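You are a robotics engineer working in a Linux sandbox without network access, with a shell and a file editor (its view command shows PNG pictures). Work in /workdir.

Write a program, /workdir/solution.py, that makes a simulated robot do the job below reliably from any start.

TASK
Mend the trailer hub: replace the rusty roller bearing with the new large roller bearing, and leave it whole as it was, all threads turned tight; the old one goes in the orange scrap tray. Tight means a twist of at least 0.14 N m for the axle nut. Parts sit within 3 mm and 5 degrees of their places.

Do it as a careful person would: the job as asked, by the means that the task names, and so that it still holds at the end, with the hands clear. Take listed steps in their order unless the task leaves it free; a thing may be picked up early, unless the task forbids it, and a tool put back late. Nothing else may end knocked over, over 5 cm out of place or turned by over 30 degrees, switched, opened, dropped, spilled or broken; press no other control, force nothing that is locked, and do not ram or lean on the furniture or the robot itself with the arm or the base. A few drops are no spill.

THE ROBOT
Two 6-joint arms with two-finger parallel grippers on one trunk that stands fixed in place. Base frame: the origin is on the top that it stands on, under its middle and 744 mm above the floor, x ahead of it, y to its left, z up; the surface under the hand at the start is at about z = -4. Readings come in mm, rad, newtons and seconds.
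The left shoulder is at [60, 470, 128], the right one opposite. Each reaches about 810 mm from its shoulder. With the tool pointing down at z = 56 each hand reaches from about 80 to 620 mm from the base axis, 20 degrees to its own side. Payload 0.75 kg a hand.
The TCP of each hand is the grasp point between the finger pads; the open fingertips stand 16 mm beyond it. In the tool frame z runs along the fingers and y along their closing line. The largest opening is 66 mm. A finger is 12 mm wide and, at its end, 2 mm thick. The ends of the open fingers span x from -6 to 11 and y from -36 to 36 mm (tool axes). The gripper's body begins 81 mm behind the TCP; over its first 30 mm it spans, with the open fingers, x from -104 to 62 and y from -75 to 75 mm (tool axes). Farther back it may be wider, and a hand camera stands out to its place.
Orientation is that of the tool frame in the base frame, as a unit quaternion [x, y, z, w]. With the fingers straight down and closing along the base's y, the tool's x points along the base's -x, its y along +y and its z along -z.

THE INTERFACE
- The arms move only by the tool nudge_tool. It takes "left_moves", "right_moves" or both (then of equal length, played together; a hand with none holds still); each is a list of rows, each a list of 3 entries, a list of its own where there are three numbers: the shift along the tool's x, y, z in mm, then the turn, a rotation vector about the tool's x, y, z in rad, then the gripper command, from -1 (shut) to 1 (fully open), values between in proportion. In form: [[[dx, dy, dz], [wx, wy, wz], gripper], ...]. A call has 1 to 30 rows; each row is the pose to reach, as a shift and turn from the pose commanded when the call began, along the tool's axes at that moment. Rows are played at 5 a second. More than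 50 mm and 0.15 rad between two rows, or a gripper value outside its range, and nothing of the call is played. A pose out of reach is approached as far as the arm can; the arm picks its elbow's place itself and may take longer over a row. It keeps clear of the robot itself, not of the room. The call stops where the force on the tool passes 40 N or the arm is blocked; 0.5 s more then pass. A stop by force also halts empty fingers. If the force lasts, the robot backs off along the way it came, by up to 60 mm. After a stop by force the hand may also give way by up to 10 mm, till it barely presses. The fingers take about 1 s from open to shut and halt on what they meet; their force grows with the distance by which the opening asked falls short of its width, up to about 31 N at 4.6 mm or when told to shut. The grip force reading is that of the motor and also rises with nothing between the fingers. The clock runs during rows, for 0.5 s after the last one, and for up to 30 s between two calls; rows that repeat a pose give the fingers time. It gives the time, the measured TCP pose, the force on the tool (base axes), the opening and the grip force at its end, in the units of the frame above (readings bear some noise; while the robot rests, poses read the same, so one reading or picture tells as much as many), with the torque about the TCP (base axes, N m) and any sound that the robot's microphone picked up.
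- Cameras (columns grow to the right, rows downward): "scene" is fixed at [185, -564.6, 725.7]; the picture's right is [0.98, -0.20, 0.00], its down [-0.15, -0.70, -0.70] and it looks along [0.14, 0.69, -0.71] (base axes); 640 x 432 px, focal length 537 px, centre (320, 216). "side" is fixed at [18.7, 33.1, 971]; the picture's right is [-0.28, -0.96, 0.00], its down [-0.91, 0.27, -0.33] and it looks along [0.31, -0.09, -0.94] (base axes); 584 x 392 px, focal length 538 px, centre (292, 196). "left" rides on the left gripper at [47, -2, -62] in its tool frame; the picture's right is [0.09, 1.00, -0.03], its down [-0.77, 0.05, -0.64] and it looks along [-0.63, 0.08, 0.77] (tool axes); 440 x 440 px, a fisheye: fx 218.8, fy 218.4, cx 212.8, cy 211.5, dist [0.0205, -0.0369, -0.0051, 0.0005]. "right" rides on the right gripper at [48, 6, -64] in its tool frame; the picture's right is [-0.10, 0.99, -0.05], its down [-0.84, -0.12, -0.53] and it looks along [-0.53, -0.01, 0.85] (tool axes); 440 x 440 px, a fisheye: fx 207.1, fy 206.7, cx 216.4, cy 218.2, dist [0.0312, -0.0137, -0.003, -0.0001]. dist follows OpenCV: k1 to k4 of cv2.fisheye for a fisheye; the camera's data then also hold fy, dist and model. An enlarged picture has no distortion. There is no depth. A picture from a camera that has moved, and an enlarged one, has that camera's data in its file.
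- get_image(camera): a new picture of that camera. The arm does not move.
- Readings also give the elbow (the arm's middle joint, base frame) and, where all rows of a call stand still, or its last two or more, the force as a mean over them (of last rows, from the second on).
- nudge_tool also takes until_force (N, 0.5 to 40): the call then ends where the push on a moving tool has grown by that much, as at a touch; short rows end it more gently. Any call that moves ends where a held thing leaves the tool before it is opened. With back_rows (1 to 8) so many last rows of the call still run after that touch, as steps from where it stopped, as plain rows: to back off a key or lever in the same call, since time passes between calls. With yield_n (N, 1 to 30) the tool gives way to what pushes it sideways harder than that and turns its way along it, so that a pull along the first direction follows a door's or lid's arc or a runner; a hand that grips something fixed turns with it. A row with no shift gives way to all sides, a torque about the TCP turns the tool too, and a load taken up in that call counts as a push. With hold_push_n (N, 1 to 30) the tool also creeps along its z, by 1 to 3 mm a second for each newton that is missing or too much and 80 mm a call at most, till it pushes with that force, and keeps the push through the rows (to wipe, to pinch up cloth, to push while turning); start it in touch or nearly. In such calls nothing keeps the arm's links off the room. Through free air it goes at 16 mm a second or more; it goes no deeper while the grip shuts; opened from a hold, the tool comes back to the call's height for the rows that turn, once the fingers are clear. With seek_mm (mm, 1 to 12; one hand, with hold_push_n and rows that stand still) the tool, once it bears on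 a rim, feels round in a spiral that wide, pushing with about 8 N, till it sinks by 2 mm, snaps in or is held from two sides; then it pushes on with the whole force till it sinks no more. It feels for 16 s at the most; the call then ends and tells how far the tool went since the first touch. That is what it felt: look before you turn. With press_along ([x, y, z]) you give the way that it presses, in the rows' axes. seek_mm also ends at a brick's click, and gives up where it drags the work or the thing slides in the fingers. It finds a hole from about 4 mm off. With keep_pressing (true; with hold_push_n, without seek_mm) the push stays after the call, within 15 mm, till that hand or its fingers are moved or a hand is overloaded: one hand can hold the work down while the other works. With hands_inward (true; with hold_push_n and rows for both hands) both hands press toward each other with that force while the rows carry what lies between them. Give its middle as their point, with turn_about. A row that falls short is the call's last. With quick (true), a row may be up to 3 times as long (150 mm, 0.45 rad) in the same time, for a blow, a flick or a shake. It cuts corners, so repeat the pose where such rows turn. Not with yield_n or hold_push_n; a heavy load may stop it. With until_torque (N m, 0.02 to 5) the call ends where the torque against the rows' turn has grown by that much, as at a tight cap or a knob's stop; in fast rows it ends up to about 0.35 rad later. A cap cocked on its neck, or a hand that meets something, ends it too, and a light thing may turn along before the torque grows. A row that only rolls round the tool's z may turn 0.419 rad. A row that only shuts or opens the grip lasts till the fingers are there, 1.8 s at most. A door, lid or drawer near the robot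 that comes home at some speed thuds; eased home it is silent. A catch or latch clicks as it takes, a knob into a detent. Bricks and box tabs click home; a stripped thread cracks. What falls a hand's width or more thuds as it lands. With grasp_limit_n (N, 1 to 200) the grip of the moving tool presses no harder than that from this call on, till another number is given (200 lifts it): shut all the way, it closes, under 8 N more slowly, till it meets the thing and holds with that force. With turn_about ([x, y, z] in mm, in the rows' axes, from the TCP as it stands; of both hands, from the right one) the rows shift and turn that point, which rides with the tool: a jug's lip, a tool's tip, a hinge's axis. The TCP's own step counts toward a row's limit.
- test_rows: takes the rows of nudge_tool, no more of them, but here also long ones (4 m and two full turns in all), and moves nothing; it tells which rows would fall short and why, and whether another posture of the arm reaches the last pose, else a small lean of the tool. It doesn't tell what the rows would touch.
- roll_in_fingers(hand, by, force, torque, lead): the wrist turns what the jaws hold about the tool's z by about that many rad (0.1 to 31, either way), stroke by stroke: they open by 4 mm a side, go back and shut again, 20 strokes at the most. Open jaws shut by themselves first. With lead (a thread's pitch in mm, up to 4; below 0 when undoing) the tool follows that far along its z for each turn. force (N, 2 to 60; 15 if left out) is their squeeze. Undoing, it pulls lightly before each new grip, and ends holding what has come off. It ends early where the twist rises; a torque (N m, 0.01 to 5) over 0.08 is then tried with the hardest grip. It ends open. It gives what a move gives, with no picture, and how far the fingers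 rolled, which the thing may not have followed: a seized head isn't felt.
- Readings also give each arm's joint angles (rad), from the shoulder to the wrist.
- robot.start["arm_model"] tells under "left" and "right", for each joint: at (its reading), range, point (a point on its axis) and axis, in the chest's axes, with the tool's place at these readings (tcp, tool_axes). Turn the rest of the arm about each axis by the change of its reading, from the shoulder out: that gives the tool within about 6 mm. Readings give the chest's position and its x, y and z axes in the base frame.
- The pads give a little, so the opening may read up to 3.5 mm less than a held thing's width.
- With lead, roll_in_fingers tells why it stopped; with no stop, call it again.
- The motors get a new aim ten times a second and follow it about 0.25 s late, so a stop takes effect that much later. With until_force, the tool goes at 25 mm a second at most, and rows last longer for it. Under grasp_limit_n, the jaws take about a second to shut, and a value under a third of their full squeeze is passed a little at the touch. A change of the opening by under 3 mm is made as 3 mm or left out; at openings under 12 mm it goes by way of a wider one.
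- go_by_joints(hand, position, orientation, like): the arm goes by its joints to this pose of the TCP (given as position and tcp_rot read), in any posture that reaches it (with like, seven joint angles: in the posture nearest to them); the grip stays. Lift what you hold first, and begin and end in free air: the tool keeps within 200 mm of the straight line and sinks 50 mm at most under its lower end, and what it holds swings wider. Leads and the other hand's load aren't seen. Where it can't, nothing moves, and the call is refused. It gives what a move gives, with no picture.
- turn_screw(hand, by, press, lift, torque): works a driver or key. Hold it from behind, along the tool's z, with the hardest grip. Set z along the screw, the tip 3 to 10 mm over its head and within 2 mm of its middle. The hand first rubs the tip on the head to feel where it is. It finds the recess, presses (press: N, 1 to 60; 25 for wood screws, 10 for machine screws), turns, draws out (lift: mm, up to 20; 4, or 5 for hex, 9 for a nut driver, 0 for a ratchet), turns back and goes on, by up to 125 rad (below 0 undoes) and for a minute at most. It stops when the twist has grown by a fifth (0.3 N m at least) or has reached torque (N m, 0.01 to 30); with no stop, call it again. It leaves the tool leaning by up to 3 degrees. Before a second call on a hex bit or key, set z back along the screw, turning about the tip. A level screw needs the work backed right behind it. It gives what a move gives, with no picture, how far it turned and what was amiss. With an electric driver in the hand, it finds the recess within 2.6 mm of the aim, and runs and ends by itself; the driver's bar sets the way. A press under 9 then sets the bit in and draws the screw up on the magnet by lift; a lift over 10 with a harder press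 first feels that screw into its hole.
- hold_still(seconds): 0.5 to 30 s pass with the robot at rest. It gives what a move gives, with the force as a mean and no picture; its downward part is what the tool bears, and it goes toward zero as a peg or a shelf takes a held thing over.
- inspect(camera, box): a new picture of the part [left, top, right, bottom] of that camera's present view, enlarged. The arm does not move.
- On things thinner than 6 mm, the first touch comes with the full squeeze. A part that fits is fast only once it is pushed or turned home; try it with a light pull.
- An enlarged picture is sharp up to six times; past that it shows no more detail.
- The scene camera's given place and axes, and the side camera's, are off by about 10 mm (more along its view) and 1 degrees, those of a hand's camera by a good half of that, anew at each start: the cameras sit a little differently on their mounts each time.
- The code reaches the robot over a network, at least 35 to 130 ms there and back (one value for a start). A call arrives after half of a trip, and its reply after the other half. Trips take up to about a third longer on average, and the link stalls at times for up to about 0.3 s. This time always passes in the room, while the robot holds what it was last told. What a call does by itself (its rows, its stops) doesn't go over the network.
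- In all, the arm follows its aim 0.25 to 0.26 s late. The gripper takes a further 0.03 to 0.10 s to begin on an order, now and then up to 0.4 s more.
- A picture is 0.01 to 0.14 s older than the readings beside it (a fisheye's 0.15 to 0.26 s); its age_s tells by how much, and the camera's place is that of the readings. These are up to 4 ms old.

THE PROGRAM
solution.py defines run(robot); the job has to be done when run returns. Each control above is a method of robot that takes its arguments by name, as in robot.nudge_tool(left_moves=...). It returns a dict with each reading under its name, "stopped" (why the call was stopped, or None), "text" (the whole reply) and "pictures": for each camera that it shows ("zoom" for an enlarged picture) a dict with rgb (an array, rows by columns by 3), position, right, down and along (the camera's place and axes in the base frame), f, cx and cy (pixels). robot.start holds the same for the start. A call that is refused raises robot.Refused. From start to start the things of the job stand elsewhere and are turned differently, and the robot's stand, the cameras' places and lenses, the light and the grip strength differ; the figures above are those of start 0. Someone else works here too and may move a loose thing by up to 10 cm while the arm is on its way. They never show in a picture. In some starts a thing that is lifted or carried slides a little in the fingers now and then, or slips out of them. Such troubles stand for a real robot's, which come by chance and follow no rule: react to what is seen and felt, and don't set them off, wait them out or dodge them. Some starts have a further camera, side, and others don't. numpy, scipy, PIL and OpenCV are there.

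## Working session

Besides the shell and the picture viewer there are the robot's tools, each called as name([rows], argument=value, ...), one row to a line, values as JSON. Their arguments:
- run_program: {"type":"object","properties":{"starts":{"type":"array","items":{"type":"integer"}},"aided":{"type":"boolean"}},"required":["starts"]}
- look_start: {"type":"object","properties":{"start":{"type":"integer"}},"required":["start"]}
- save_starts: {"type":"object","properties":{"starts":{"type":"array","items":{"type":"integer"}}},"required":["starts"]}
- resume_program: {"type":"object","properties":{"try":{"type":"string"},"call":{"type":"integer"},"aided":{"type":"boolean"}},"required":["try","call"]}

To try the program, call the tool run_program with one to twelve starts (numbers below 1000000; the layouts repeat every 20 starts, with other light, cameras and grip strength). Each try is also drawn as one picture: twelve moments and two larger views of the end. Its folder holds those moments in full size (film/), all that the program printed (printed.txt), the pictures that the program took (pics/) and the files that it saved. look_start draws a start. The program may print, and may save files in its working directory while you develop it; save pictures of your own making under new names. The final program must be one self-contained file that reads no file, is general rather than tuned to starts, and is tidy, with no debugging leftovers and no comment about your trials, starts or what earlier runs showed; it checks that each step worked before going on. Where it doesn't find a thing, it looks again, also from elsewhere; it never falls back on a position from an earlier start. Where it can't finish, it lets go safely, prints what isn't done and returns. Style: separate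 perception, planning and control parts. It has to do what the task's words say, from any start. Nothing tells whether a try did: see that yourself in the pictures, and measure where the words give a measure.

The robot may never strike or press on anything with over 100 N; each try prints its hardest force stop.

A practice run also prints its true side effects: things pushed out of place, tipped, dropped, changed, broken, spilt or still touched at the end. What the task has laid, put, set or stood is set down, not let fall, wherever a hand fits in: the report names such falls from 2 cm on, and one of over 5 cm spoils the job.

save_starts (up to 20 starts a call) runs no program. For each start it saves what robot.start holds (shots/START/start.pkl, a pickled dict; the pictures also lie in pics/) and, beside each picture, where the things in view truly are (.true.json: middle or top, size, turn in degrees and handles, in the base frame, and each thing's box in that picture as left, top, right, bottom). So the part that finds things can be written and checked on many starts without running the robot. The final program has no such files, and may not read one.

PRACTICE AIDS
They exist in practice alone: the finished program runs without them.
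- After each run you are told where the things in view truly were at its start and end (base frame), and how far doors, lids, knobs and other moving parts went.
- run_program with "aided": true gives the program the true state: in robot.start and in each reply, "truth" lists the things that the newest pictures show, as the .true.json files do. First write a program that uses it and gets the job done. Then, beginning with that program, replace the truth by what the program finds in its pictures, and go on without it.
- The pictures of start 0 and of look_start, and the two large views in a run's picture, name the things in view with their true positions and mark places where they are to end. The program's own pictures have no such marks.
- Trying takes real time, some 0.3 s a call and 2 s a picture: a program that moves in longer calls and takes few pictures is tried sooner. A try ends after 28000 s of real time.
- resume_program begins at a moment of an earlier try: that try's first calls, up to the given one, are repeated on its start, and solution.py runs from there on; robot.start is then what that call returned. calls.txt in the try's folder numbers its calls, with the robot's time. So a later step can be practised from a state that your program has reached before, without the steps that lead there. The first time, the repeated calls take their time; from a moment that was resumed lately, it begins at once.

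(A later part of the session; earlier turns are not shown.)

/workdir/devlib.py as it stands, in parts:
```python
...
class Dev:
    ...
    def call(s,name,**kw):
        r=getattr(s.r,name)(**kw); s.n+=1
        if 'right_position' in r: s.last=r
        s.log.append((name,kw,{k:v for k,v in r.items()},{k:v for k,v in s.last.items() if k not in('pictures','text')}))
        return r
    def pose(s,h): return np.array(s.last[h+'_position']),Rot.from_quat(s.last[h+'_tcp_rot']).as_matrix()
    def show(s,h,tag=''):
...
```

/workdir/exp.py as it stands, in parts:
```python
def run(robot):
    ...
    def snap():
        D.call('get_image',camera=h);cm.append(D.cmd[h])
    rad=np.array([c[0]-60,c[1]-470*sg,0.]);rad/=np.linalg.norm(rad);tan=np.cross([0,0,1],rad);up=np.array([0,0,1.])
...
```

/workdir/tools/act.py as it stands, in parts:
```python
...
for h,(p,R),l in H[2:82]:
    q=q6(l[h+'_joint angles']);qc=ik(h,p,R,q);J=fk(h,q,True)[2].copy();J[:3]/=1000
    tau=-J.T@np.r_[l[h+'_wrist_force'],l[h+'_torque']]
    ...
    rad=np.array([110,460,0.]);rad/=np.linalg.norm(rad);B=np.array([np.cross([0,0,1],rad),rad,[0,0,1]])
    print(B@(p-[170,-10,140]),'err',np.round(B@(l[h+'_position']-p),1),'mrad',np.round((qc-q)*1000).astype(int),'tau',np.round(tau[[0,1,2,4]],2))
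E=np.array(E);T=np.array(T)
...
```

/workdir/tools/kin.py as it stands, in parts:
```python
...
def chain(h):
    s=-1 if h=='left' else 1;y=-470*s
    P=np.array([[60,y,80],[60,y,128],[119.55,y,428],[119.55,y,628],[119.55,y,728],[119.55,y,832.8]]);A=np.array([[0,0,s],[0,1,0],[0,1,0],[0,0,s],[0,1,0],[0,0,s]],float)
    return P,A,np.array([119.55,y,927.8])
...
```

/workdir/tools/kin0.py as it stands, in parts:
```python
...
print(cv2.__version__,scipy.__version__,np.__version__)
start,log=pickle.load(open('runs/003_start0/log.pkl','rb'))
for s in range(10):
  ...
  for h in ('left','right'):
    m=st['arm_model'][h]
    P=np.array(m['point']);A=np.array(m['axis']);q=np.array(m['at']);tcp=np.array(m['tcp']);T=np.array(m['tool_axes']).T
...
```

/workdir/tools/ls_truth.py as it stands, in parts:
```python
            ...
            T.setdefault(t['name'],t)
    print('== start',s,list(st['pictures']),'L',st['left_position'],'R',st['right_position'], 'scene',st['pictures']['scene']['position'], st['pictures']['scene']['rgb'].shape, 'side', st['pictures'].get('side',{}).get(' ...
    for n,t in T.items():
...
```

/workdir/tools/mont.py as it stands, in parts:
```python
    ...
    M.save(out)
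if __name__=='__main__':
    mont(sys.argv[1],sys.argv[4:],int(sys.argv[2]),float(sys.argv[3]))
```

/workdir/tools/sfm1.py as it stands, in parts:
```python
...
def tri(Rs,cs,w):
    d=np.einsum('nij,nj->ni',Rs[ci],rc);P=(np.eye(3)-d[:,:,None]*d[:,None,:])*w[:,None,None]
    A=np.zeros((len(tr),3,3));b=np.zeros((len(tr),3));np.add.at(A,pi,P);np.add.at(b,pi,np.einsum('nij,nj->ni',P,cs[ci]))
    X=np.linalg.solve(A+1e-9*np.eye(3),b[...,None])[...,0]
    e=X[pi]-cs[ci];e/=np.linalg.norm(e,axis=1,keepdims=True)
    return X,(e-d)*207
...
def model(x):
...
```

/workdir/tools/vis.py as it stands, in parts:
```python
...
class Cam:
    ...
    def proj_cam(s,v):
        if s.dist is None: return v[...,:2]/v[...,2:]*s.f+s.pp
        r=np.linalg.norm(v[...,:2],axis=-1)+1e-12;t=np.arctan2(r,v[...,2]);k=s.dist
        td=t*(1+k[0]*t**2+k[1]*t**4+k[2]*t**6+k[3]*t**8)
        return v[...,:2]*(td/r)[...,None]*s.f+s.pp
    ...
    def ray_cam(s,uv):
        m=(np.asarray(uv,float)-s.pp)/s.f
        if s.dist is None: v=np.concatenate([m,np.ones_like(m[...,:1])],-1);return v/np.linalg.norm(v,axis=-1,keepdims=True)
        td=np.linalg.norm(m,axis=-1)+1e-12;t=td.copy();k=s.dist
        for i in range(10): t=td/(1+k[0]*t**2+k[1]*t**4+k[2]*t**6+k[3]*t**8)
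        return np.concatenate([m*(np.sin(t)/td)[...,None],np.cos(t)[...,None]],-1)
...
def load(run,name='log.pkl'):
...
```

```bash
cd /workdir && cat > tools/sfm.py <<'EOF'
import sys;sys.path.insert(0,'tools')
from vis import *;from kin import *
def skew(v):
    S=np.zeros(v.shape+(3,));S[...,0,1]=-v[...,2];S[...,0,2]=v[...,1];S[...,1,2]=-v[...,0];return S-np.swapaxes(S,-1,-2)
def sfm(V):
    Rv=V[0].R
    sift=cv2.SIFT_create(contrastThreshold=0.015)
    N=1100;f=420
    g=np.stack(np.meshgrid(np.arange(N),np.arange(N)),-1).astype(float)
    def vray(uv):
        m=(uv-N/2)/f;r=np.linalg.norm(m,axis=-1)+1e-9;t=2*np.arctan(r/2)
        return np.concatenate([m*(np.sin(t)/r)[...,None],np.cos(t)[...,None]],-1)@Rv.T
    D=vray(g)
    st=np.array([v.rgb.max(2) for v in V]);dark=(st.max(0)<130)&(st.std(0)<12)
    dark=cv2.dilate(dark.astype(np.uint8),np.ones((11,11)))
    for v in V:
        uv=v.proj_cam(D@v.R).astype(np.float32)
        im=cv2.remap(cv2.cvtColor(v.rgb,cv2.COLOR_RGB2GRAY),uv[...,0],uv[...,1],cv2.INTER_CUBIC)
        m=cv2.remap(1-dark,uv[...,0],uv[...,1],cv2.INTER_NEAREST)*((D@v.R)[...,2]>0.4)
        k,v.des=sift.detectAndCompute(im,m.astype(np.uint8))
        v.uv=v.proj_cam(vray(np.array([p.pt for p in k])-0.25)@v.R)
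    bf=cv2.BFMatcher();par={};mem={}
    def find(a):
        while par.setdefault(a,a)!=a: a=par[a]
        return a
    for i,a in enumerate(V):
        for j,b in enumerate(V[:i]):
            M=[(m.queryIdx,m.trainIdx) for m,n in bf.knnMatch(a.des,b.des,2) if m.distance<0.7*n.distance]
            if len(M)<15: continue
            M=np.array(M);ra=a.ray_cam(a.uv[M[:,0]]);rb=b.ray_cam(b.uv[M[:,1]])
            E,ok=cv2.findEssentialMat(ra[:,:2]/ra[:,2:],rb[:,:2]/rb[:,2:],np.eye(3),cv2.RANSAC,0.999,0.004)
            for p,q in M[ok.ravel()>0]:
                A,B=find((i,p)),find((j,q));ma,mb=mem.setdefault(A,{A[0]}),mem.setdefault(B,{B[0]})
                if not ma&mb: par[A]=B;mb|=ma
    tr={}
    for a in list(par): tr.setdefault(find(a),[]).append(a)
    tr=[t for t in tr.values() if len(t)>=5 and np.ptp([V[i].c for i,_ in t],axis=0).max()>40]
    ci=np.array([i for t in tr for i,_ in t]);pi=np.array([k for k,t in enumerate(tr) for _ in t]);rc=np.array([V[i].ray_cam(V[i].uv[p]) for t in tr for i,p in t])
    Rs=np.array([v.R for v in V]);cs=np.array([v.c for v in V]);R0,c0=Rs.copy(),cs.copy();n=len(V);m=len(tr)
    d=np.einsum('nij,nj->ni',Rs[ci],rc);P=(np.eye(3)-d[:,:,None]*d[:,None,:])
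    A=np.zeros((m,3,3));b=np.zeros((m,3));np.add.at(A,pi,P);np.add.at(b,pi,np.einsum('nij,nj->ni',P,cs[ci]));X=np.linalg.solve(A,b[...,None])[...,0]
    pr=np.tile([3,3,3,.02,.02,.02],n)**2
    for s in [10]*4+[4]*3+[2]*3+[1]*3+[.4]*12:
        d=np.einsum('nij,nj->ni',Rs[ci],rc);e=X[pi]-cs[ci];L=np.linalg.norm(e,axis=1);e/=L[:,None];r=(e-d)*207;en=np.linalg.norm(r,axis=1);w=1/(1+(en/s)**2)**2
        JX=(np.eye(3)-e[:,:,None]*e[:,None,:])/L[:,None,None]*207;JC=np.concatenate([skew(d)*207,-JX],2)
        U=np.zeros((n,6,6));W=np.zeros((n,m,6,3));Vv=np.zeros((m,3,3))+1e-6*np.eye(3);gc=np.zeros((n,6));gx=np.zeros((m,3))
        np.add.at(U,ci,np.einsum('n,nki,nkj->nij',w,JC,JC));np.add.at(Vv,pi,np.einsum('n,nki,nkj->nij',w,JX,JX));W[ci,pi]=np.einsum('n,nki,nkj->nij',w,JC,JX)
        np.add.at(gc,ci,np.einsum('n,nki,nk->ni',w,JC,r));np.add.at(gx,pi,np.einsum('n,nki,nk->ni',w,JX,r))
        Vi=np.linalg.inv(Vv);Y=(W@Vi).transpose(0,2,1,3).reshape(6*n,3*m);Wm=W.transpose(0,2,1,3).reshape(6*n,3*m)
        import scipy.linalg as sl
        x=np.c_[Rot.from_matrix(Rs@R0.transpose(0,2,1)).as_rotvec(),cs-c0].ravel()
        dc=-np.linalg.solve(sl.block_diag(*U)-Y@Wm.T+np.diag(pr),gc.ravel()-Y@gx.ravel()+pr*x)
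        X=X-(Vi@(gx+(Wm.T@dc).reshape(m,3))[...,None])[...,0];dc=dc.reshape(n,6);Rs=Rot.from_rotvec(dc[:,:3]).as_matrix()@Rs;cs=cs+dc[:,3:]
    print(m,'tracks',np.bincount(ci[en<.6]),np.median(en))
    return Rs,cs,X
if __name__=='__main__':
    for run in sys.argv[1:]:
        start,log,V=load(run);pickle.dump(sfm(V),open(run+'/sfm.pkl','wb'))
EOF
cat > tools/sfm2.py <<'EOF'
import sys;sys.path.insert(0,'tools')
from vis import *;from kin import *
run=sys.argv[1];start,log,V=load(run);Rs,cs,X=pickle.load(open(run+'/sfm.pkl','rb'));cm=pickle.load(open(run+'/cm.pkl','rb'));h=V[0].name
Q=np.array([q6(v.q) for v in V]);K=[fk(h,q,True) for q in Q];J=np.array([k[2] for k in K]);Rt=np.array([v.Rt for v in V]);pt=np.array([v.pt for v in V])
R0=np.array([v.R for v in V]);c0=np.array([v.c for v in V])
E=np.array([ik(h,*c,q)-q for c,q in zip(cm,Q)])
def err(z):
    G=Rot.from_rotvec(z[:3]).as_matrix();R=G@Rs;c=(1+z[6])*(cs-cs.mean(0))@G.T+cs.mean(0)+z[3:6]
    M=Rot.from_rotvec(z[10:13]).as_matrix()@Rt.transpose(0,2,1)@R0;T=R@M.transpose(0,2,1)
    p=c-np.einsum('nij,nj->ni',T,np.einsum('nji,nj->ni',Rt,c0-pt)+z[7:10])
    return np.c_[p-pt,Rot.from_matrix(T@Rt.transpose(0,2,1)).as_rotvec()]
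W=np.array([1,1,1,300,300,300])
def res(z): return np.r_[((err(z)-J@np.r_[0,z[13:18]])*W).ravel(),z[10:13]/.01,z[13:]/.05]
o=least_squares(res,np.zeros(18),max_nfev=30);z=o.x
print('gauge',np.degrees(z[:3]),z[3:7],'cam',z[7:10],np.degrees(z[10:13]),'offs',np.degrees(z[13:]))
e=err(z)-J@np.r_[0,z[13:18]];dq=np.linalg.solve(J,e[...,None])[...,0]
print(e.std(0)*[1,1,1,57,57,57])
if len(sys.argv)>2:
  for i in range(len(V)): print(i,np.round(Q[i],1),'cmd-q',np.round(E[i]*1000).astype(int),'true-q',np.round(dq[i]*1000).astype(int),np.round(e[i,:3],1))
EOF
export OMP_NUM_THREADS=1 OPENBLAS_NUM_THREADS=1; time timeout 500 python3 -u tools/sfm.py runs/005_start{3,1,7}; python3 tools/sfm2.py runs/005_start3 v;  python3 tools/sfm2.py runs/005_start1;  python3 tools/sfm2.py runs/005_start7
```

```text
1844 tracks [558 531 475 552 547 504 308 515 529 376 152 505 454 534 464 514 442 541 461 516 412 282 511 274 380 418 348 461 549 502 413 272 231 260 298 377 468 222 149 231] 0.19620604781333778
1622 tracks [600 558 545 599 560 582 202 342 589 398 164 619 485 568 505 594 509 601 414 526 366 183 213 302 220 346  95 527 539 348 257 480 543 443 346  92 262 418 419 416] 0.1808529509428311
1201 tracks [390 373 360 377 389 340 179 301 387 315 167 382 348 380 330 350 344 406 204 308 218 244 399 240 213 359 254 359 309 275 284 168 178 165 147 191 259 171 119 128] 0.1923560496007955
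gauge [3.82 2.16 0.61] [-1.32  4.16 -2.01 -0.01] cam [-2.64 -6.72  5.82] [-0.14  0.38  0.  ] offs [-0.   -0.59  4.04 -2.12 -0.66]
[0.21 0.18 0.23 0.04 0.05 0.05]
0 [1.  0.4 1.1 0.  1.7 1. ] cmd-q [  2 -14  -2   0  -4   2] true-q [0 0 0 1 0 1] [-0.3  0.1  0.1]
1 [1.  0.4 1.1 0.  1.7 1. ] cmd-q [  2 -14 -21   0   9   2] true-q [0 0 0 0 0 1] [-0.1  0.1 -0.1]
2 [1.  0.4 1.1 0.  1.7 1. ] cmd-q [  2 -43  -3   0   2   2] true-q [ 0  0 -2  0  1  1] [0.  0.1 0.4]
3 [1.  0.4 1.1 0.  1.7 1. ] cmd-q [  2  -5 -16   0   7   2] true-q [1 0 0 0 0 2] [-0.4  0.2  0.1]
4 [1.  0.4 1.1 0.  1.7 1. ] cmd-q [  0 -10  -3   0  -2   0] true-q [ 0  0  0  0 -1  1] [ 0.1  0.  -0.1]
5 [1.  0.4 1.1 0.  1.7 1. ] cmd-q [  5 -10  -3   0  -2   7] true-q [ 0 -1  3  0 -2  1] [ 0.  -0.2 -0.3]
6 [1.  0.4 1.1 0.  1.7 2. ] cmd-q [  0 -10  -5   0   0   5] true-q [ 0  0  1  0 -1 -1] [-0.2 -0.  -0.2]
7 [1.  0.4 1.1 0.  1.7 1.5] cmd-q [  0 -12  -5  -2   0   2] true-q [ 0 -1  2  0 -1  0] [-0.2  0.  -0.2]
8 [ 1.   0.4  1.1 -0.   1.7  1. ] cmd-q [  0 -10  -5   2   2  -4] true-q [ 0 -1  1  0 -1  1] [-0.2 -0.1 -0.1]
9 [1.  0.4 1.1 0.  1.7 0.4] cmd-q [  0 -10  -5  -2   0  -2] true-q [ 0  0 -1  0  0  1] [0.1 0.1 0.1]
10 [ 1.   0.4  1.1  0.   1.7 -0.1] cmd-q [  0 -10  -5  -2   0  -2] true-q [ 1 -2  3 -2 -2  2] [-0.3 -0.1  0.2]
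11 [ 1.   0.4  1.1 -0.   1.7  1. ] cmd-q [  0 -10  -7   2   2   7] true-q [0 0 0 0 0 1] [ 0.  -0.  -0.1]
12 [0.9 0.3 1.4 0.2 1.4 0.9] cmd-q [ -3 -39  -1   3  -2  -8] true-q [ 0  0  0 -1 -1  1] [ 0.4 -0.   0.1]
13 [1.  0.4 1.1 0.  1.7 1. ] cmd-q [  2  -8 -10  -3   2   2] true-q [ 0  0  1  0 -1  1] [-0.1  0.1 -0. ]
14 [ 1.   0.6  0.8 -0.1  2.   1. ] cmd-q [  4  -4 -14  -4   4   0] true-q [ 0 -3  7  2 -4  2] [-0.6 -0.2 -0.3]
15 [ 1.   0.4  1.1 -0.   1.7  1. ] cmd-q [ -2 -43   4   5  -4  -2] true-q [ 0 -1  1  0  0  0] [-0.  -0.2  0.2]
16 [ 1.1  0.3  1.3 -0.2  1.5  1.1] cmd-q [  5 -40   4  -7  -6   9] true-q [ 1  0 -1 -1  1  0] [-0.2 -0.   0.1]
17 [ 1.   0.4  1.1 -0.   1.7  1. ] cmd-q [ -2  -3 -17   2   7  -4] true-q [ 0  0  0  1 -1  1] [-0.   0.2 -0.1]
18 [ 0.7 -0.4  2.1  0.1  1.2  0.8] cmd-q [  5 -22   1   0  -5   8] true-q [ 0  0  0  0 -2 -1] [ 0.3  0.2 -0.1]
19 [ 0.9  0.3  1.3 -0.   1.9  0.9] cmd-q [  4  -2 -16  -4   7   1] true-q [ 0 -1  2  1 -2  1] [-0.3 -0.  -0. ]
20 [ 1.1 -0.3  1.9 -0.2  1.4  1.2] cmd-q [  1 -23   1  -4  -5   2] true-q [ 2  1  1 -2  0  1] [-0.1  0.  -0.4]
21 [ 1.2  0.1  1.5 -0.1  1.7  0.5] cmd-q [ -3  -5 -12   3   4  -4] true-q [-1  0 -2  1  2 -2] [ 0.  -0.1  0.5]
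22 [ 0.9 -0.   1.7 -0.2  1.5  0.3] cmd-q [ -2 -25  -7  -3  -4   0] true-q [ 1  0 -1 -1  1  1] [-0.1  0.3  0.3]
23 [1.  0.1 1.5 0.1 1.5 0.4] cmd-q [ -3  -6 -15   5  -4  -1] true-q [ 0  1 -2  0  1  1] [0.2 0.2 0. ]
24 [ 1.1  0.   1.6 -0.   1.7  0.7] cmd-q [  1 -31   5   1   3   2] true-q [ 0  1 -2  0  1  0] [0.1 0.2 0.1]
25 [1.  0.1 1.4 0.  1.6 0.7] cmd-q [ 0 -7 -6  2 -8  9] true-q [ 0 -1  1  0  0 -1] [-0.1 -0.2  0.1]
26 [ 1.  -0.4  2.  -0.1  1.3  0.6] cmd-q [ -2 -21   2  -1  -3  -5] true-q [ 0 -1  0  0  1 -2] [-0.2 -0.3  0.2]
27 [1.  0.1 1.5 0.3 1.5 1.1] cmd-q [ -4  -3 -14   5   3   1] true-q [ 0  2 -3  0  1  1] [0.2 0.5 0.1]
28 [1.1 0.2 1.4 0.2 1.6 1.4] cmd-q [  1  -2 -18   0   8   2] true-q [-1  1 -1  1  1  0] [0.1 0.1 0.2]
29 [ 1.1 -0.3  2.  -0.   1.3  1.1] cmd-q [ -5 -30   9  -1 -11  -8] true-q [ 1  1  0 -2 -1  0] [ 0.   0.2 -0.4]
30 [ 0.9  0.3  1.3 -0.1  1.9  0.4] cmd-q [  0  -1 -14  -9   2  -4] true-q [-1 -1  0  2  0 -1] [ 0.  -0.2  0.3]
31 [ 0.8  0.   1.6 -0.   1.7  1.2] cmd-q [ -4 -36   6   5  -8   2] true-q [ 0  1 -2  1  1 -1] [0.1 0.4 0.3]
32 [ 0.9 -0.   1.9  0.   1.3  1.3] cmd-q [-4 -9  1  0 -9  5] true-q [-1  1  0  1  0 -1] [ 0.1 -0.1 -0.1]
33 [ 0.9 -0.2  2.1  0.   1.2  1.4] cmd-q [  5 -28   1  -2  -1   6] true-q [ 0  0  1 -1 -1  0] [ 0.1 -0.1 -0.2]
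34 [ 1.  -0.1  2.1  0.   1.1  1.1] cmd-q [  1   0 -14   0  -3  -8] true-q [-2  1 -2  1  3 -2] [ 0.4 -0.2  0.3]
35 [ 1.  -0.3  2.3  0.   1.2  0.7] cmd-q [  2 -28   4   0   6  -6] true-q [-2  0 -1  1  2 -2] [ 0.2 -0.2  0.1]
36 [ 0.8 -0.2  2.1  0.   1.3  0.7] cmd-q [  0  -1 -14  -2   5  -2] true-q [-2  0  1  0 -2 -2] [ 0.4 -0.3 -0.3]
37 [ 0.8 -0.1  2.   0.   1.2  1.2] cmd-q [ -1   4 -15  -2  -9   4] true-q [-1  0  1  0 -1 -2] [ 0.2 -0.2 -0.3]
38 [0.8 0.  2.  0.  1.2 1.4] cmd-q [ -2  -4 -13  -2  -7   4] true-q [-1  0 -1  1  1 -3] [ 0.  -0.2  0. ]
39 [ 0.9 -0.3  2.2  0.   1.2  1.4] cmd-q [  5 -27  10  -2   2   4] true-q [ 0  0  2 -1 -2  0] [ 0.  -0.1 -0.5]
gauge [-1.08 -0.98  1.63] [ 3.64 -7.3   1.88 -0.  ] cam [-1.66 -2.82 -0.85] [ 0.14 -0.25 -0.09] offs [-0.09 -0.26  0.2  -1.39  2.11]
[0.18 0.21 0.39 0.03 0.07 0.04]
gauge [ 0.76  2.58 -0.29] [-9.62 -2.91  0.87 -0.  ] cam [ 2.68 -5.03  3.15] [0.27 0.09 0.02] offs [-0.16 -0.11  2.88  1.21  0.5 ]
[0.19 0.21 0.29 0.03 0.06 0.04]
real	2m20.856s
user	3m4.926s
sys	0m2.604s
```

```bash
cd /workdir && mkdir -p src && cat > src/10_geometry.py <<'EOF'
import itertools
from dataclasses import dataclass, field

import cv2
import numpy as np
from scipy.spatial.transform import Rotation

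# =============================================================================
# Geometry and kinematics
# =============================================================================

UP = np.array([0.0, 0.0, 1.0])
HANDS = ("left", "right")
SIDE = {"left": 1.0, "right": -1.0}
FULL_OPENING = 66.0
FINGERTIP = 16.0  # how far the fingertips stand beyond the TCP


class Failure(Exception):
    """A step that cannot be brought to its end."""


def unit(v):
    v = np.asarray(v, float)
    return v / (np.linalg.norm(v, axis=-1, keepdims=True) + 1e-12)


def turn(rotation_vector):
    return Rotation.from_rotvec(rotation_vector).as_matrix()


def turn_of(matrix):
    return Rotation.from_matrix(matrix).as_rotvec()


def turn_onto(a, b):
    """The shortest rotation that takes direction a to direction b."""
    normal = np.cross(a, b)
    return turn(unit(normal) * np.arctan2(np.linalg.norm(normal), np.dot(a, b)))


def angle_between(a, b):
    return float(np.arctan2(np.linalg.norm(np.cross(a, b)), np.dot(a, b)))


def wrapped(angle, period=2 * np.pi):
    return (angle + period / 2) % period - period / 2


@dataclass
class Pose:
    p: np.ndarray
    R: np.ndarray = field(default_factory=lambda: np.eye(3))

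    def __post_init__(self):
        self.p = np.array(self.p, float)

    def __matmul__(self, other):
        return Pose(self.p + self.R @ other.p, self.R @ other.R)

    def inverse(self):
        return Pose(-self.R.T @ self.p, self.R.T)

    def apply(self, points):
        return np.asarray(points, float) @ self.R.T + self.p

    def shifted(self, by):
        return Pose(self.p + by, self.R)

    def at_height(self, z):
        return Pose([self.p[0], self.p[1], z], self.R)

    def toward(self, other, part):
        return Pose(self.p + part * (other.p - self.p),
                    turn(part * turn_of(other.R @ self.R.T)) @ self.R)

    @property
    def axis(self):
        return self.R[:, 2]


def nearest_rotation(matrix):
    u, _, vt = np.linalg.svd(matrix)
    return u @ vt


class Chain:
    """The six turning joints of one arm, as the robot's own model gives them."""

    def __init__(self, model, chest):
        self.joints = [j for j, (low, high) in enumerate(model["range"]) if high > low]
        self.reference = np.array(model["at"])[self.joints]
        self.limits = np.array(model["range"])[self.joints]
        self.points = np.array(model["point"])[self.joints] + chest
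        self.axes = unit(np.array(model["axis"])[self.joints])
        self.tool = Pose(np.array(model["tcp"]) + chest,
                         nearest_rotation(np.array(model["tool_axes"]).T))
        self.shoulder = self.points[1]

    def forward(self, q):
        """The tool's pose and the Jacobian at these joint angles."""
        link, points, axes = Pose(np.zeros(3)), [], []
        turns = turn(self.axes * (q - self.reference)[:, None])
        for point, axis, R in zip(self.points, self.axes, turns):
            points.append(link.apply(point))
            axes.append(link.R @ axis)
            link = link @ Pose(point - R @ point, R)
        tool = link @ self.tool
        return tool, np.vstack([np.cross(axes, tool.p - np.array(points)).T, np.array(axes).T])

    def solve(self, goal, q):
        """Joint angles near q that give the pose, or None if it is out of reach."""
        q = np.array(q, float)
        for _ in range(40):
            tool, jacobian = self.forward(q)
            miss = np.r_[goal.p - tool.p, turn_of(goal.R @ tool.R.T)]
            if np.abs(miss[:3]).max() < 1e-3 and np.abs(miss[3:]).max() < 1e-5:
                return q
            step = np.linalg.lstsq(jacobian, miss, rcond=None)[0]
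            q += step * min(1.0, 0.4 / np.abs(step).max())
        return None


def gauss_newton(residual, x, rounds, step=1e-3):
    """Minimise the squares of residual(x); gives x and its covariance."""
    x = np.array(x, float)
    for _ in range(rounds):
        r = residual(x)
        jacobian = np.array([(residual(x + step * e) - r) / step for e in np.eye(len(x))]).T
        covariance = np.linalg.inv(jacobian.T @ jacobian + 1e-9 * np.eye(len(x)))
        x -= covariance @ jacobian.T @ r
    return x, covariance


EOF
cat > src/20_views.py <<'EOF'
# =============================================================================
# Perception: cameras and self-calibration
# =============================================================================


class View:
    """One picture with its lens and its pose in the base frame."""

    def __init__(self, picture):
        self.rgb = np.ascontiguousarray(picture["rgb"], dtype=np.uint8)
        self.size = np.array(self.rgb.shape[1::-1])
        axes = np.column_stack([picture["right"], picture["down"], picture["along"]])
        self.pose = Pose(picture["position"], nearest_rotation(axes))
        self.focal = np.array([picture["f"], picture.get("fy", picture["f"])], float)
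        self.centre = np.array([picture["cx"], picture["cy"]]) - 0.5
        self.dist = picture.get("dist") if picture.get("model") == "fisheye" else None
        self.tool = None     # for a hand's camera: the pose of that hand ...
        self.opening = None  # ... and the opening of its fingers

    def _bend(self, angle):
        return 1 + sum(k * angle ** (2 * i + 2) for i, k in enumerate(self.dist))

    def project(self, points):
        v = (np.asarray(points, float) - self.pose.p) @ self.pose.R
        if self.dist is None:
            return v[..., :2] / np.maximum(v[..., 2:], 1e-3) * self.focal + self.centre
        off = np.linalg.norm(v[..., :2], axis=-1, keepdims=True) + 1e-12
        angle = np.minimum(np.arctan2(off, v[..., 2:]), 1.35)
        return v[..., :2] / off * angle * self._bend(angle) * self.focal + self.centre

    def own_rays(self, pixels):
        """Directions of the pixels in the camera's own axes."""
        m = (np.asarray(pixels, float) - self.centre) / self.focal
        if self.dist is None:
            return unit(np.concatenate([m, np.ones_like(m[..., :1])], -1))
        bent = angle = np.linalg.norm(m, axis=-1, keepdims=True) + 1e-12
        for _ in range(8):
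            angle = np.minimum(bent / self._bend(angle), 1.35)
        return np.concatenate([m / bent * np.sin(angle), np.cos(angle)], -1)

    def rays(self, pixels):
        return self.own_rays(pixels) @ self.pose.R.T

    def on_level(self, pixels, z):
        """Where the pixels' rays meet the level plane at height z."""
        rays = self.rays(pixels)
        return self.pose.p + rays * (z - self.pose.p[2]) / np.minimum(rays[..., 2:], -1e-3)

    def shows(self, points, margin=3):
        """Which points lie in the picture."""
        pixels = self.project(points)
        inside = np.all((pixels >= margin) & (pixels < self.size - margin), axis=-1)
        ahead = unit(np.asarray(points, float) - self.pose.p) @ self.pose.axis > 0.3
        if self.dist is not None:
            inside &= np.linalg.norm(pixels - self.centre, axis=-1) < 0.96 * self.focal[0] - margin
        return inside & ahead


def sample(image, pixels):
    """Bilinear samples of an image at pixels of any shape (..., 2)."""
    flat = np.asarray(pixels, np.float32).reshape(-1, 2)
    rows = -(-len(flat) // 1024)
    grid = np.zeros((rows * 1024, 2), np.float32)
    grid[:len(flat)] = np.clip(flat, -1, 4000)
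    values = cv2.remap(image, grid.reshape(rows, 1024, 2), None, cv2.INTER_LINEAR,
                       borderMode=cv2.BORDER_REPLICATE)
    return values.reshape((-1,) + image.shape[2:])[:len(flat)].reshape(
        np.shape(pixels)[:-1] + image.shape[2:])


def find_features(view):
    """SIFT features of a fisheye picture, found in an angle-true projection of it."""
    size, focal = 760, 330.0

    def directions(pixels):
        m = (pixels - size / 2) / focal
        off = np.linalg.norm(m, axis=-1, keepdims=True) + 1e-9
        angle = 2 * np.arctan(off / 2)
        return np.concatenate([m / off * np.sin(angle), np.cos(angle)], -1)

    far = view.pose.apply(1000 * directions(np.dstack(np.meshgrid(*[np.arange(size)] * 2))))
    grey = cv2.remap(cv2.cvtColor(view.rgb, cv2.COLOR_RGB2GRAY),
                     view.project(far).astype(np.float32), None, cv2.INTER_CUBIC)
    usable = view.shows(far, 6) & ~behind_fingers(view, far, 8.0)
    sift = cv2.SIFT_create(nfeatures=1200, contrastThreshold=0.012)
    points, descriptors = sift.detectAndCompute(grey, usable.astype(np.uint8))
    if descriptors is None:
        return np.zeros((0, 3)), np.zeros((0, 128), np.float32)
    descriptors = np.sqrt(descriptors / descriptors.sum(1, keepdims=True))
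    return directions(np.array([p.pt for p in points]) - 0.25), descriptors


def match_features(a, b):
    """Index pairs of descriptors that are each other's clear best match."""
    if min(len(a), len(b)) < 3:
        return np.zeros(0, int), np.zeros(0, int)
    distance = np.maximum(2 - 2 * a @ b.T, 0)
    best, rows = distance.argmin(1), np.arange(len(a))
    clear = distance[rows, best] < 0.55 * np.partition(distance, 1, axis=1)[:, 1]
    clear &= distance.argmin(0)[best] == rows
    return rows[clear], best[clear]


def behind_fingers(view, points, margin):
    """Which points a hand camera's own fingers may hide. A finger is taken as a wedge."""
    hidden = np.zeros(np.shape(points)[:-1], bool)
    if view.tool is None:
        return hidden
    to_tool = view.tool.inverse()
    eye = to_tool.apply(view.pose.p)
    ray = to_tool.apply(points) - eye
    for side in (-1, 1):
        tip = np.array([0, side * view.opening / 2, FINGERTIP])
        faces = [([0, -side, 0], 0), ([0, 0, 1], 0), ([0, side, 0.36], 2),
                 ([1, 0, 0.32], 7), ([-1, 0, 0.32], 7)]
        enter, leave = np.zeros(hidden.shape), np.ones(hidden.shape)
        for normal, reach in faces:
            room = reach + margin - np.dot(eye - tip, normal)
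            rate = ray @ np.array(normal, float) + 1e-9
            enter = np.where(rate < 0, np.maximum(enter, room / rate), enter)
            leave = np.where(rate > 0, np.minimum(leave, room / rate), leave)
        hidden |= enter < leave
    return hidden


@dataclass
class Shot:
    """A hand camera's picture with the arm's readings, for the calibration."""
    hand: str
    view: View
    tool: Pose
    jacobian: np.ndarray


class Calibration:
    """Finds the joints' zero errors and the cameras' true mounts from features of the room.

    Per hand the unknowns are six joint offsets, the camera's shift and turn on the
    tool, and a shift of the whole arm, each in units of its likely size.
    """

    SIZES = np.r_[0.006, 0.01, 0.01, 0.06, 0.06, 0.06, [5.0] * 3, [0.006] * 3, [8.0] * 3]

    def __init__(self, mounts):
        self.given_mounts = mounts
        self.x = np.zeros(2 * len(self.SIZES))
        self.shots, self.features = [], []
        self.pairs, self.rays = np.zeros((0, 2), int), np.zeros((0, 2, 3))
        self.covariance = np.eye(len(self.x))

    def add(self, shot):
        rays, descriptors = find_features(shot.view)
        for k, (other_rays, other_descriptors) in enumerate(self.features):
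            if np.linalg.norm(shot.view.pose.p - self.shots[k].view.pose.p) < 25:
                continue
            mine, theirs = match_features(descriptors, other_descriptors)
            if len(mine) >= 12:
                self.pairs = np.vstack([self.pairs, np.tile([len(self.shots), k], (len(mine), 1))])
                self.rays = np.vstack([self.rays, np.stack([rays[mine], other_rays[theirs]], 1)])
        self.shots.append(shot)
        self.features.append((rays, descriptors))

    def result(self, hand, x=None):
        """Joint offsets, camera mount and shift of one arm."""
        own = (self.x if x is None else x).reshape(2, -1)[HANDS.index(hand)] * self.SIZES
        given = self.given_mounts[hand]
        return own[:6], Pose(given.p + own[6:9], turn(own[9:12]) @ given.R), own[12:]

    def _sight_lines(self, x):
        results = {hand: self.result(hand, x) for hand in HANDS}
        cameras = []
        for shot in self.shots:
            offsets, mount, shift = results[shot.hand]
            cameras.append(shot.chain.forward(shot.q + offsets)[0].shifted(shift) @ mount)
        places = np.array([c.p for c in cameras])[self.pairs]
        axes = np.array([c.R for c in cameras])[self.pairs]
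        return places, np.einsum("nkij,nkj->nki", axes, self.rays)

    def _misses(self, x):
        """By what angle each pair of matched sight lines misses meeting."""
        places, rays = self._sight_lines(x)
        base = unit(places[:, 1] - places[:, 0])
        a, b = np.cross(base, rays[:, 0]), np.cross(base, rays[:, 1])
        return np.sum(a * rays[:, 1], 1) / np.sqrt(np.sum(a * a + b * b, 1) + 1e-3)

    def solve(self):
        for spread in (0.05, 0.03, 0.02, 0.01, 0.006, 0.003, 0.002, 0.0015, 0.0015, 0.0015):
            weight = 1 / (1 + (self._misses(self.x) / spread) ** 2) / spread
            self.x, self.covariance = gauss_newton(
                lambda x: np.r_[weight * self._misses(x), x], self.x, 1)

    def room_points(self):
        """The matched features' places, where the two sight lines cross well."""
        places, rays = self._sight_lines(self.x)
        normal = np.cross(rays[:, 0], rays[:, 1])
        sine = np.linalg.norm(normal, axis=1)
        depth = np.sum(np.cross(places[:, 1] - places[:, 0], rays[:, 1]) * normal, 1) / (sine ** 2 + 1e-9)
        good = (np.abs(self._misses(self.x)) < 0.002) & (sine > 0.15) & (depth > 80)
        return (places[:, 0] + rays[:, 0] * depth[:, None])[good]


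EOF
python3 - <<'EOF'
s=open('/workdir/src/20_views.py').read()
s=s.replace("    tool: Pose\n    jacobian: np.ndarray\n","    chain: Chain\n    q: np.ndarray\n")
open('/workdir/src/20_views.py','w').write(s)
EOF
cat > tools/cal0.py <<'EOF'
import sys,pickle,time
exec(open('src/10_geometry.py').read()+open('src/20_views.py').read())
np.set_printoptions(precision=2,suppress=True,linewidth=200)
for run in sys.argv[1:]:
    start,log=pickle.load(open(run+'/log.pkl','rb'))
    ch={h:Chain(start['arm_model'][h],np.array(start['chest position'])) for h in HANDS}
    def tool(l,h): return Pose(l[h+'_position'],Rotation.from_quat(l[h+'_tcp_rot']).as_matrix())
    mounts={h:tool(start,h).inverse()@View(start['pictures'][h]).pose for h in HANDS}
    S=[]
    for n,kw,r,l in log:
        if n=='get_image':
            h=kw['camera'];v=View(r['pictures'][h]);v.tool=v.pose@mounts[h].inverse();v.opening=66
            q=ch[h].solve(v.tool,np.array(l[h+'_joint angles'])[ch[h].joints]);S.append(Shot(h,v,ch[h],q))
    print('tool from cam vs read',np.std([v.view.tool.p-l[h+'_position'] for v,l in zip(S,[l for n,_,_,l in log if n=='get_image'])],0))
    for idx in (range(6,40),[6,10,12,14,16,18,21,29,33,38],[7,9,13,19,20,22,27,30,35,39],[6,10,12,14,16,23,24,25,26,28,31,32]):
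        t=time.time();C=Calibration(mounts)
        for i in idx: C.add(S[i])
        C.solve();o,m,sh=C.result(h);e=np.abs(C._misses(C.x));sd=(np.sqrt(np.diag(C.covariance)).reshape(2,-1)[HANDS.index(h)]*C.SIZES)
        print(run,len(e),(e<.002).mean().round(2),np.degrees(o),m.p-mounts[h].p,np.degrees(turn_of(m.R@mounts[h].R.T)),'sd',np.degrees(sd[1:5]),sd[6:9],round(time.time()-t))
EOF
export OMP_NUM_THREADS=1 OPENBLAS_NUM_THREADS=1; time timeout 500 python3 -u tools/cal0.py runs/005_start{3,1,7}
```

```text
tool from cam vs read [0.15 0.15 0.13]
runs/005_start3 14711 0.7 [-0.    0.27 -0.57  4.2  -2.17 -0.87] [-2.62 -7.23  6.08] [-0.15  0.45  0.02] sd [0.05 0.02 0.01 0.02] [0.05 0.27 0.11] 11
runs/005_start3 892 0.67 [ 0.    0.23 -0.59  4.18 -2.17 -0.98] [-2.83 -7.03  6.52] [-0.16  0.47  0.02] sd [0.15 0.09 0.04 0.08] [0.27 0.37 0.37] 3
runs/005_start3 1493 0.71 [-0.   -0.23 -0.48  4.14 -2.23 -0.88] [-2.72 -7.41  6.82] [-0.15  0.34  0.02] sd [0.2  0.07 0.04 0.07] [0.16 0.36 0.45] 3
runs/005_start3 1791 0.7 [-0.    0.23 -0.46  4.26 -2.29 -0.86] [-2.33 -6.97  5.69] [-0.14  0.48  0.02] sd [0.18 0.08 0.04 0.08] [0.16 0.32 0.35] 3
tool from cam vs read [0.15 0.19 0.14]
runs/005_start1 22075 0.77 [-0.    0.11 -0.32  0.22 -1.33  2.16] [-2.   -3.02 -0.35] [ 0.12 -0.21 -0.01] sd [0.03 0.01 0.01 0.02] [0.05 0.28 0.11] 11
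runs/005_start1 1813 0.74 [-0.   -0.06 -0.36  0.22 -1.17  2.12] [-1.72 -3.28 -1.  ] [ 0.06 -0.37 -0.01] sd [0.09 0.06 0.02 0.08] [0.24 0.34 0.35] 3
runs/005_start1 1872 0.79 [-0.   -0.18 -0.28  0.16 -1.41  2.17] [-1.83 -2.45 -0.15] [ 0.15 -0.18 -0.01] sd [0.11 0.06 0.03 0.07] [0.15 0.36 0.41] 3
runs/005_start1 2138 0.7 [ 0.   -0.03 -0.2   0.25 -1.34  2.1 ] [-2.45 -2.96 -1.72] [ 0.16 -0.16 -0.01] sd [0.11 0.06 0.01 0.07] [0.14 0.33 0.33] 4
tool from cam vs read [0.15 0.17 0.18]
runs/005_start7 24040 0.63 [ 0.   -0.23 -0.08  2.95  1.09  0.46] [ 3.03 -5.32  3.73] [0.29 0.05 0.03] sd [0.04 0.02 0.01 0.02] [0.05 0.3  0.09] 11
runs/005_start7 1509 0.53 [-0.   -0.21 -0.1   3.    1.12  0.43] [ 3.32 -5.55  4.17] [0.25 0.02 0.03] sd [0.11 0.08 0.04 0.08] [0.22 0.37 0.32] 3
runs/005_start7 2475 0.67 [ 0.   -0.69 -0.16  2.86  1.07  0.51] [ 3.29 -4.84  3.05] [ 0.37 -0.01  0.02] sd [0.17 0.06 0.03 0.06] [0.13 0.34 0.39] 3
runs/005_start7 3074 0.62 [ 0.    0.1  -0.09  3.02  1.08  0.42] [ 2.89 -5.49  4.14] [0.24 0.07 0.03] sd [0.12 0.07 0.03 0.07] [0.12 0.33 0.26] 4
real	1m1.248s
user	1m0.641s
sys	0m5.963s
```

```bash
cd /workdir && cat > tools/lead0.py <<'EOF'
import sys;sys.path.insert(0,'tools')
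from vis import *;from kin import *
for run in sys.argv[1:]:
    start,log,V=load(run);cm=pickle.load(open(run+'/cm.pkl','rb'));h=V[0].name
    Q=np.array([q6(v.q) for v in V]);K=[fk(h,q,True) for q in Q]
    E=np.array([ik(h,*c,q)-q for c,q in zip(cm,Q)])*1000
    reach=np.array([np.hypot(*(k[3][4]-k[3][1])[:2]) for k in K])
    d=np.diff(Q,axis=0,prepend=Q[:1]);d[:7]=0
    print(run)
    for j in range(6):
        o=''
        for sg in (-1,1):
            m=d[:,j]*sg>0.03
            a=np.polyfit((reach[m]-400)/100,E[m,j],1);o+=f'  dir {sg}: n={m.sum()} at400={a[1]:.1f} slope={a[0]:.1f} sd={(np.polyval(a,(reach[m]-400)/100)-E[m,j]).std():.1f}'
        print(j,o)
EOF
python3 tools/lead0.py runs/005_start{3,1,7}
```

```text
runs/005_start3
0   dir -1: n=10 at400=-1.5 slope=-1.8 sd=1.9  dir 1: n=12 at400=1.5 slope=0.5 sd=3.2
1   dir -1: n=14 at400=-33.8 slope=-7.1 sd=6.4  dir 1: n=14 at400=-3.2 slope=-2.2 sd=2.4
2   dir -1: n=12 at400=-13.6 slope=-0.8 sd=3.0  dir 1: n=14 at400=2.2 slope=-1.0 sd=3.9
3   dir -1: n=10 at400=-2.9 slope=-1.1 sd=2.1  dir 1: n=9 at400=3.5 slope=1.4 sd=1.4
4   dir -1: n=15 at400=-5.6 slope=0.2 sd=2.8  dir 1: n=11 at400=4.2 slope=0.7 sd=2.1
5   dir -1: n=14 at400=-3.1 slope=-0.1 sd=4.1  dir 1: n=15 at400=3.3 slope=-0.1 sd=2.5
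runs/005_start1
0   dir -1: n=10 at400=-3.1 slope=1.7 sd=1.6  dir 1: n=12 at400=3.8 slope=-0.4 sd=4.0
1   dir -1: n=13 at400=-34.3 slope=-9.2 sd=7.8  dir 1: n=13 at400=-3.4 slope=-2.9 sd=2.4
2   dir -1: n=11 at400=-14.5 slope=-0.7 sd=3.6  dir 1: n=14 at400=2.8 slope=0.8 sd=5.0
3   dir -1: n=11 at400=-4.3 slope=0.3 sd=2.3  dir 1: n=8 at400=3.1 slope=-0.2 sd=2.6
4   dir -1: n=16 at400=-5.4 slope=-2.8 sd=3.2  dir 1: n=11 at400=3.2 slope=1.4 sd=3.8
5   dir -1: n=14 at400=-1.8 slope=3.8 sd=3.2  dir 1: n=17 at400=2.9 slope=-0.6 sd=4.3
runs/005_start7
0   dir -1: n=11 at400=-3.4 slope=0.2 sd=1.1  dir 1: n=12 at400=2.4 slope=0.6 sd=2.5
1   dir -1: n=14 at400=-34.4 slope=-7.8 sd=8.1  dir 1: n=14 at400=-2.6 slope=-0.2 sd=2.7
2   dir -1: n=12 at400=-13.4 slope=-3.2 sd=4.2  dir 1: n=14 at400=0.1 slope=-0.9 sd=2.5
3   dir -1: n=10 at400=-4.0 slope=0.3 sd=2.4  dir 1: n=8 at400=4.0 slope=1.0 sd=2.0
4   dir -1: n=15 at400=-5.0 slope=0.4 sd=3.0  dir 1: n=11 at400=3.6 slope=2.9 sd=3.0
5   dir -1: n=13 at400=-3.7 slope=-0.1 sd=3.3  dir 1: n=15 at400=2.9 slope=-0.5 sd=2.6
```

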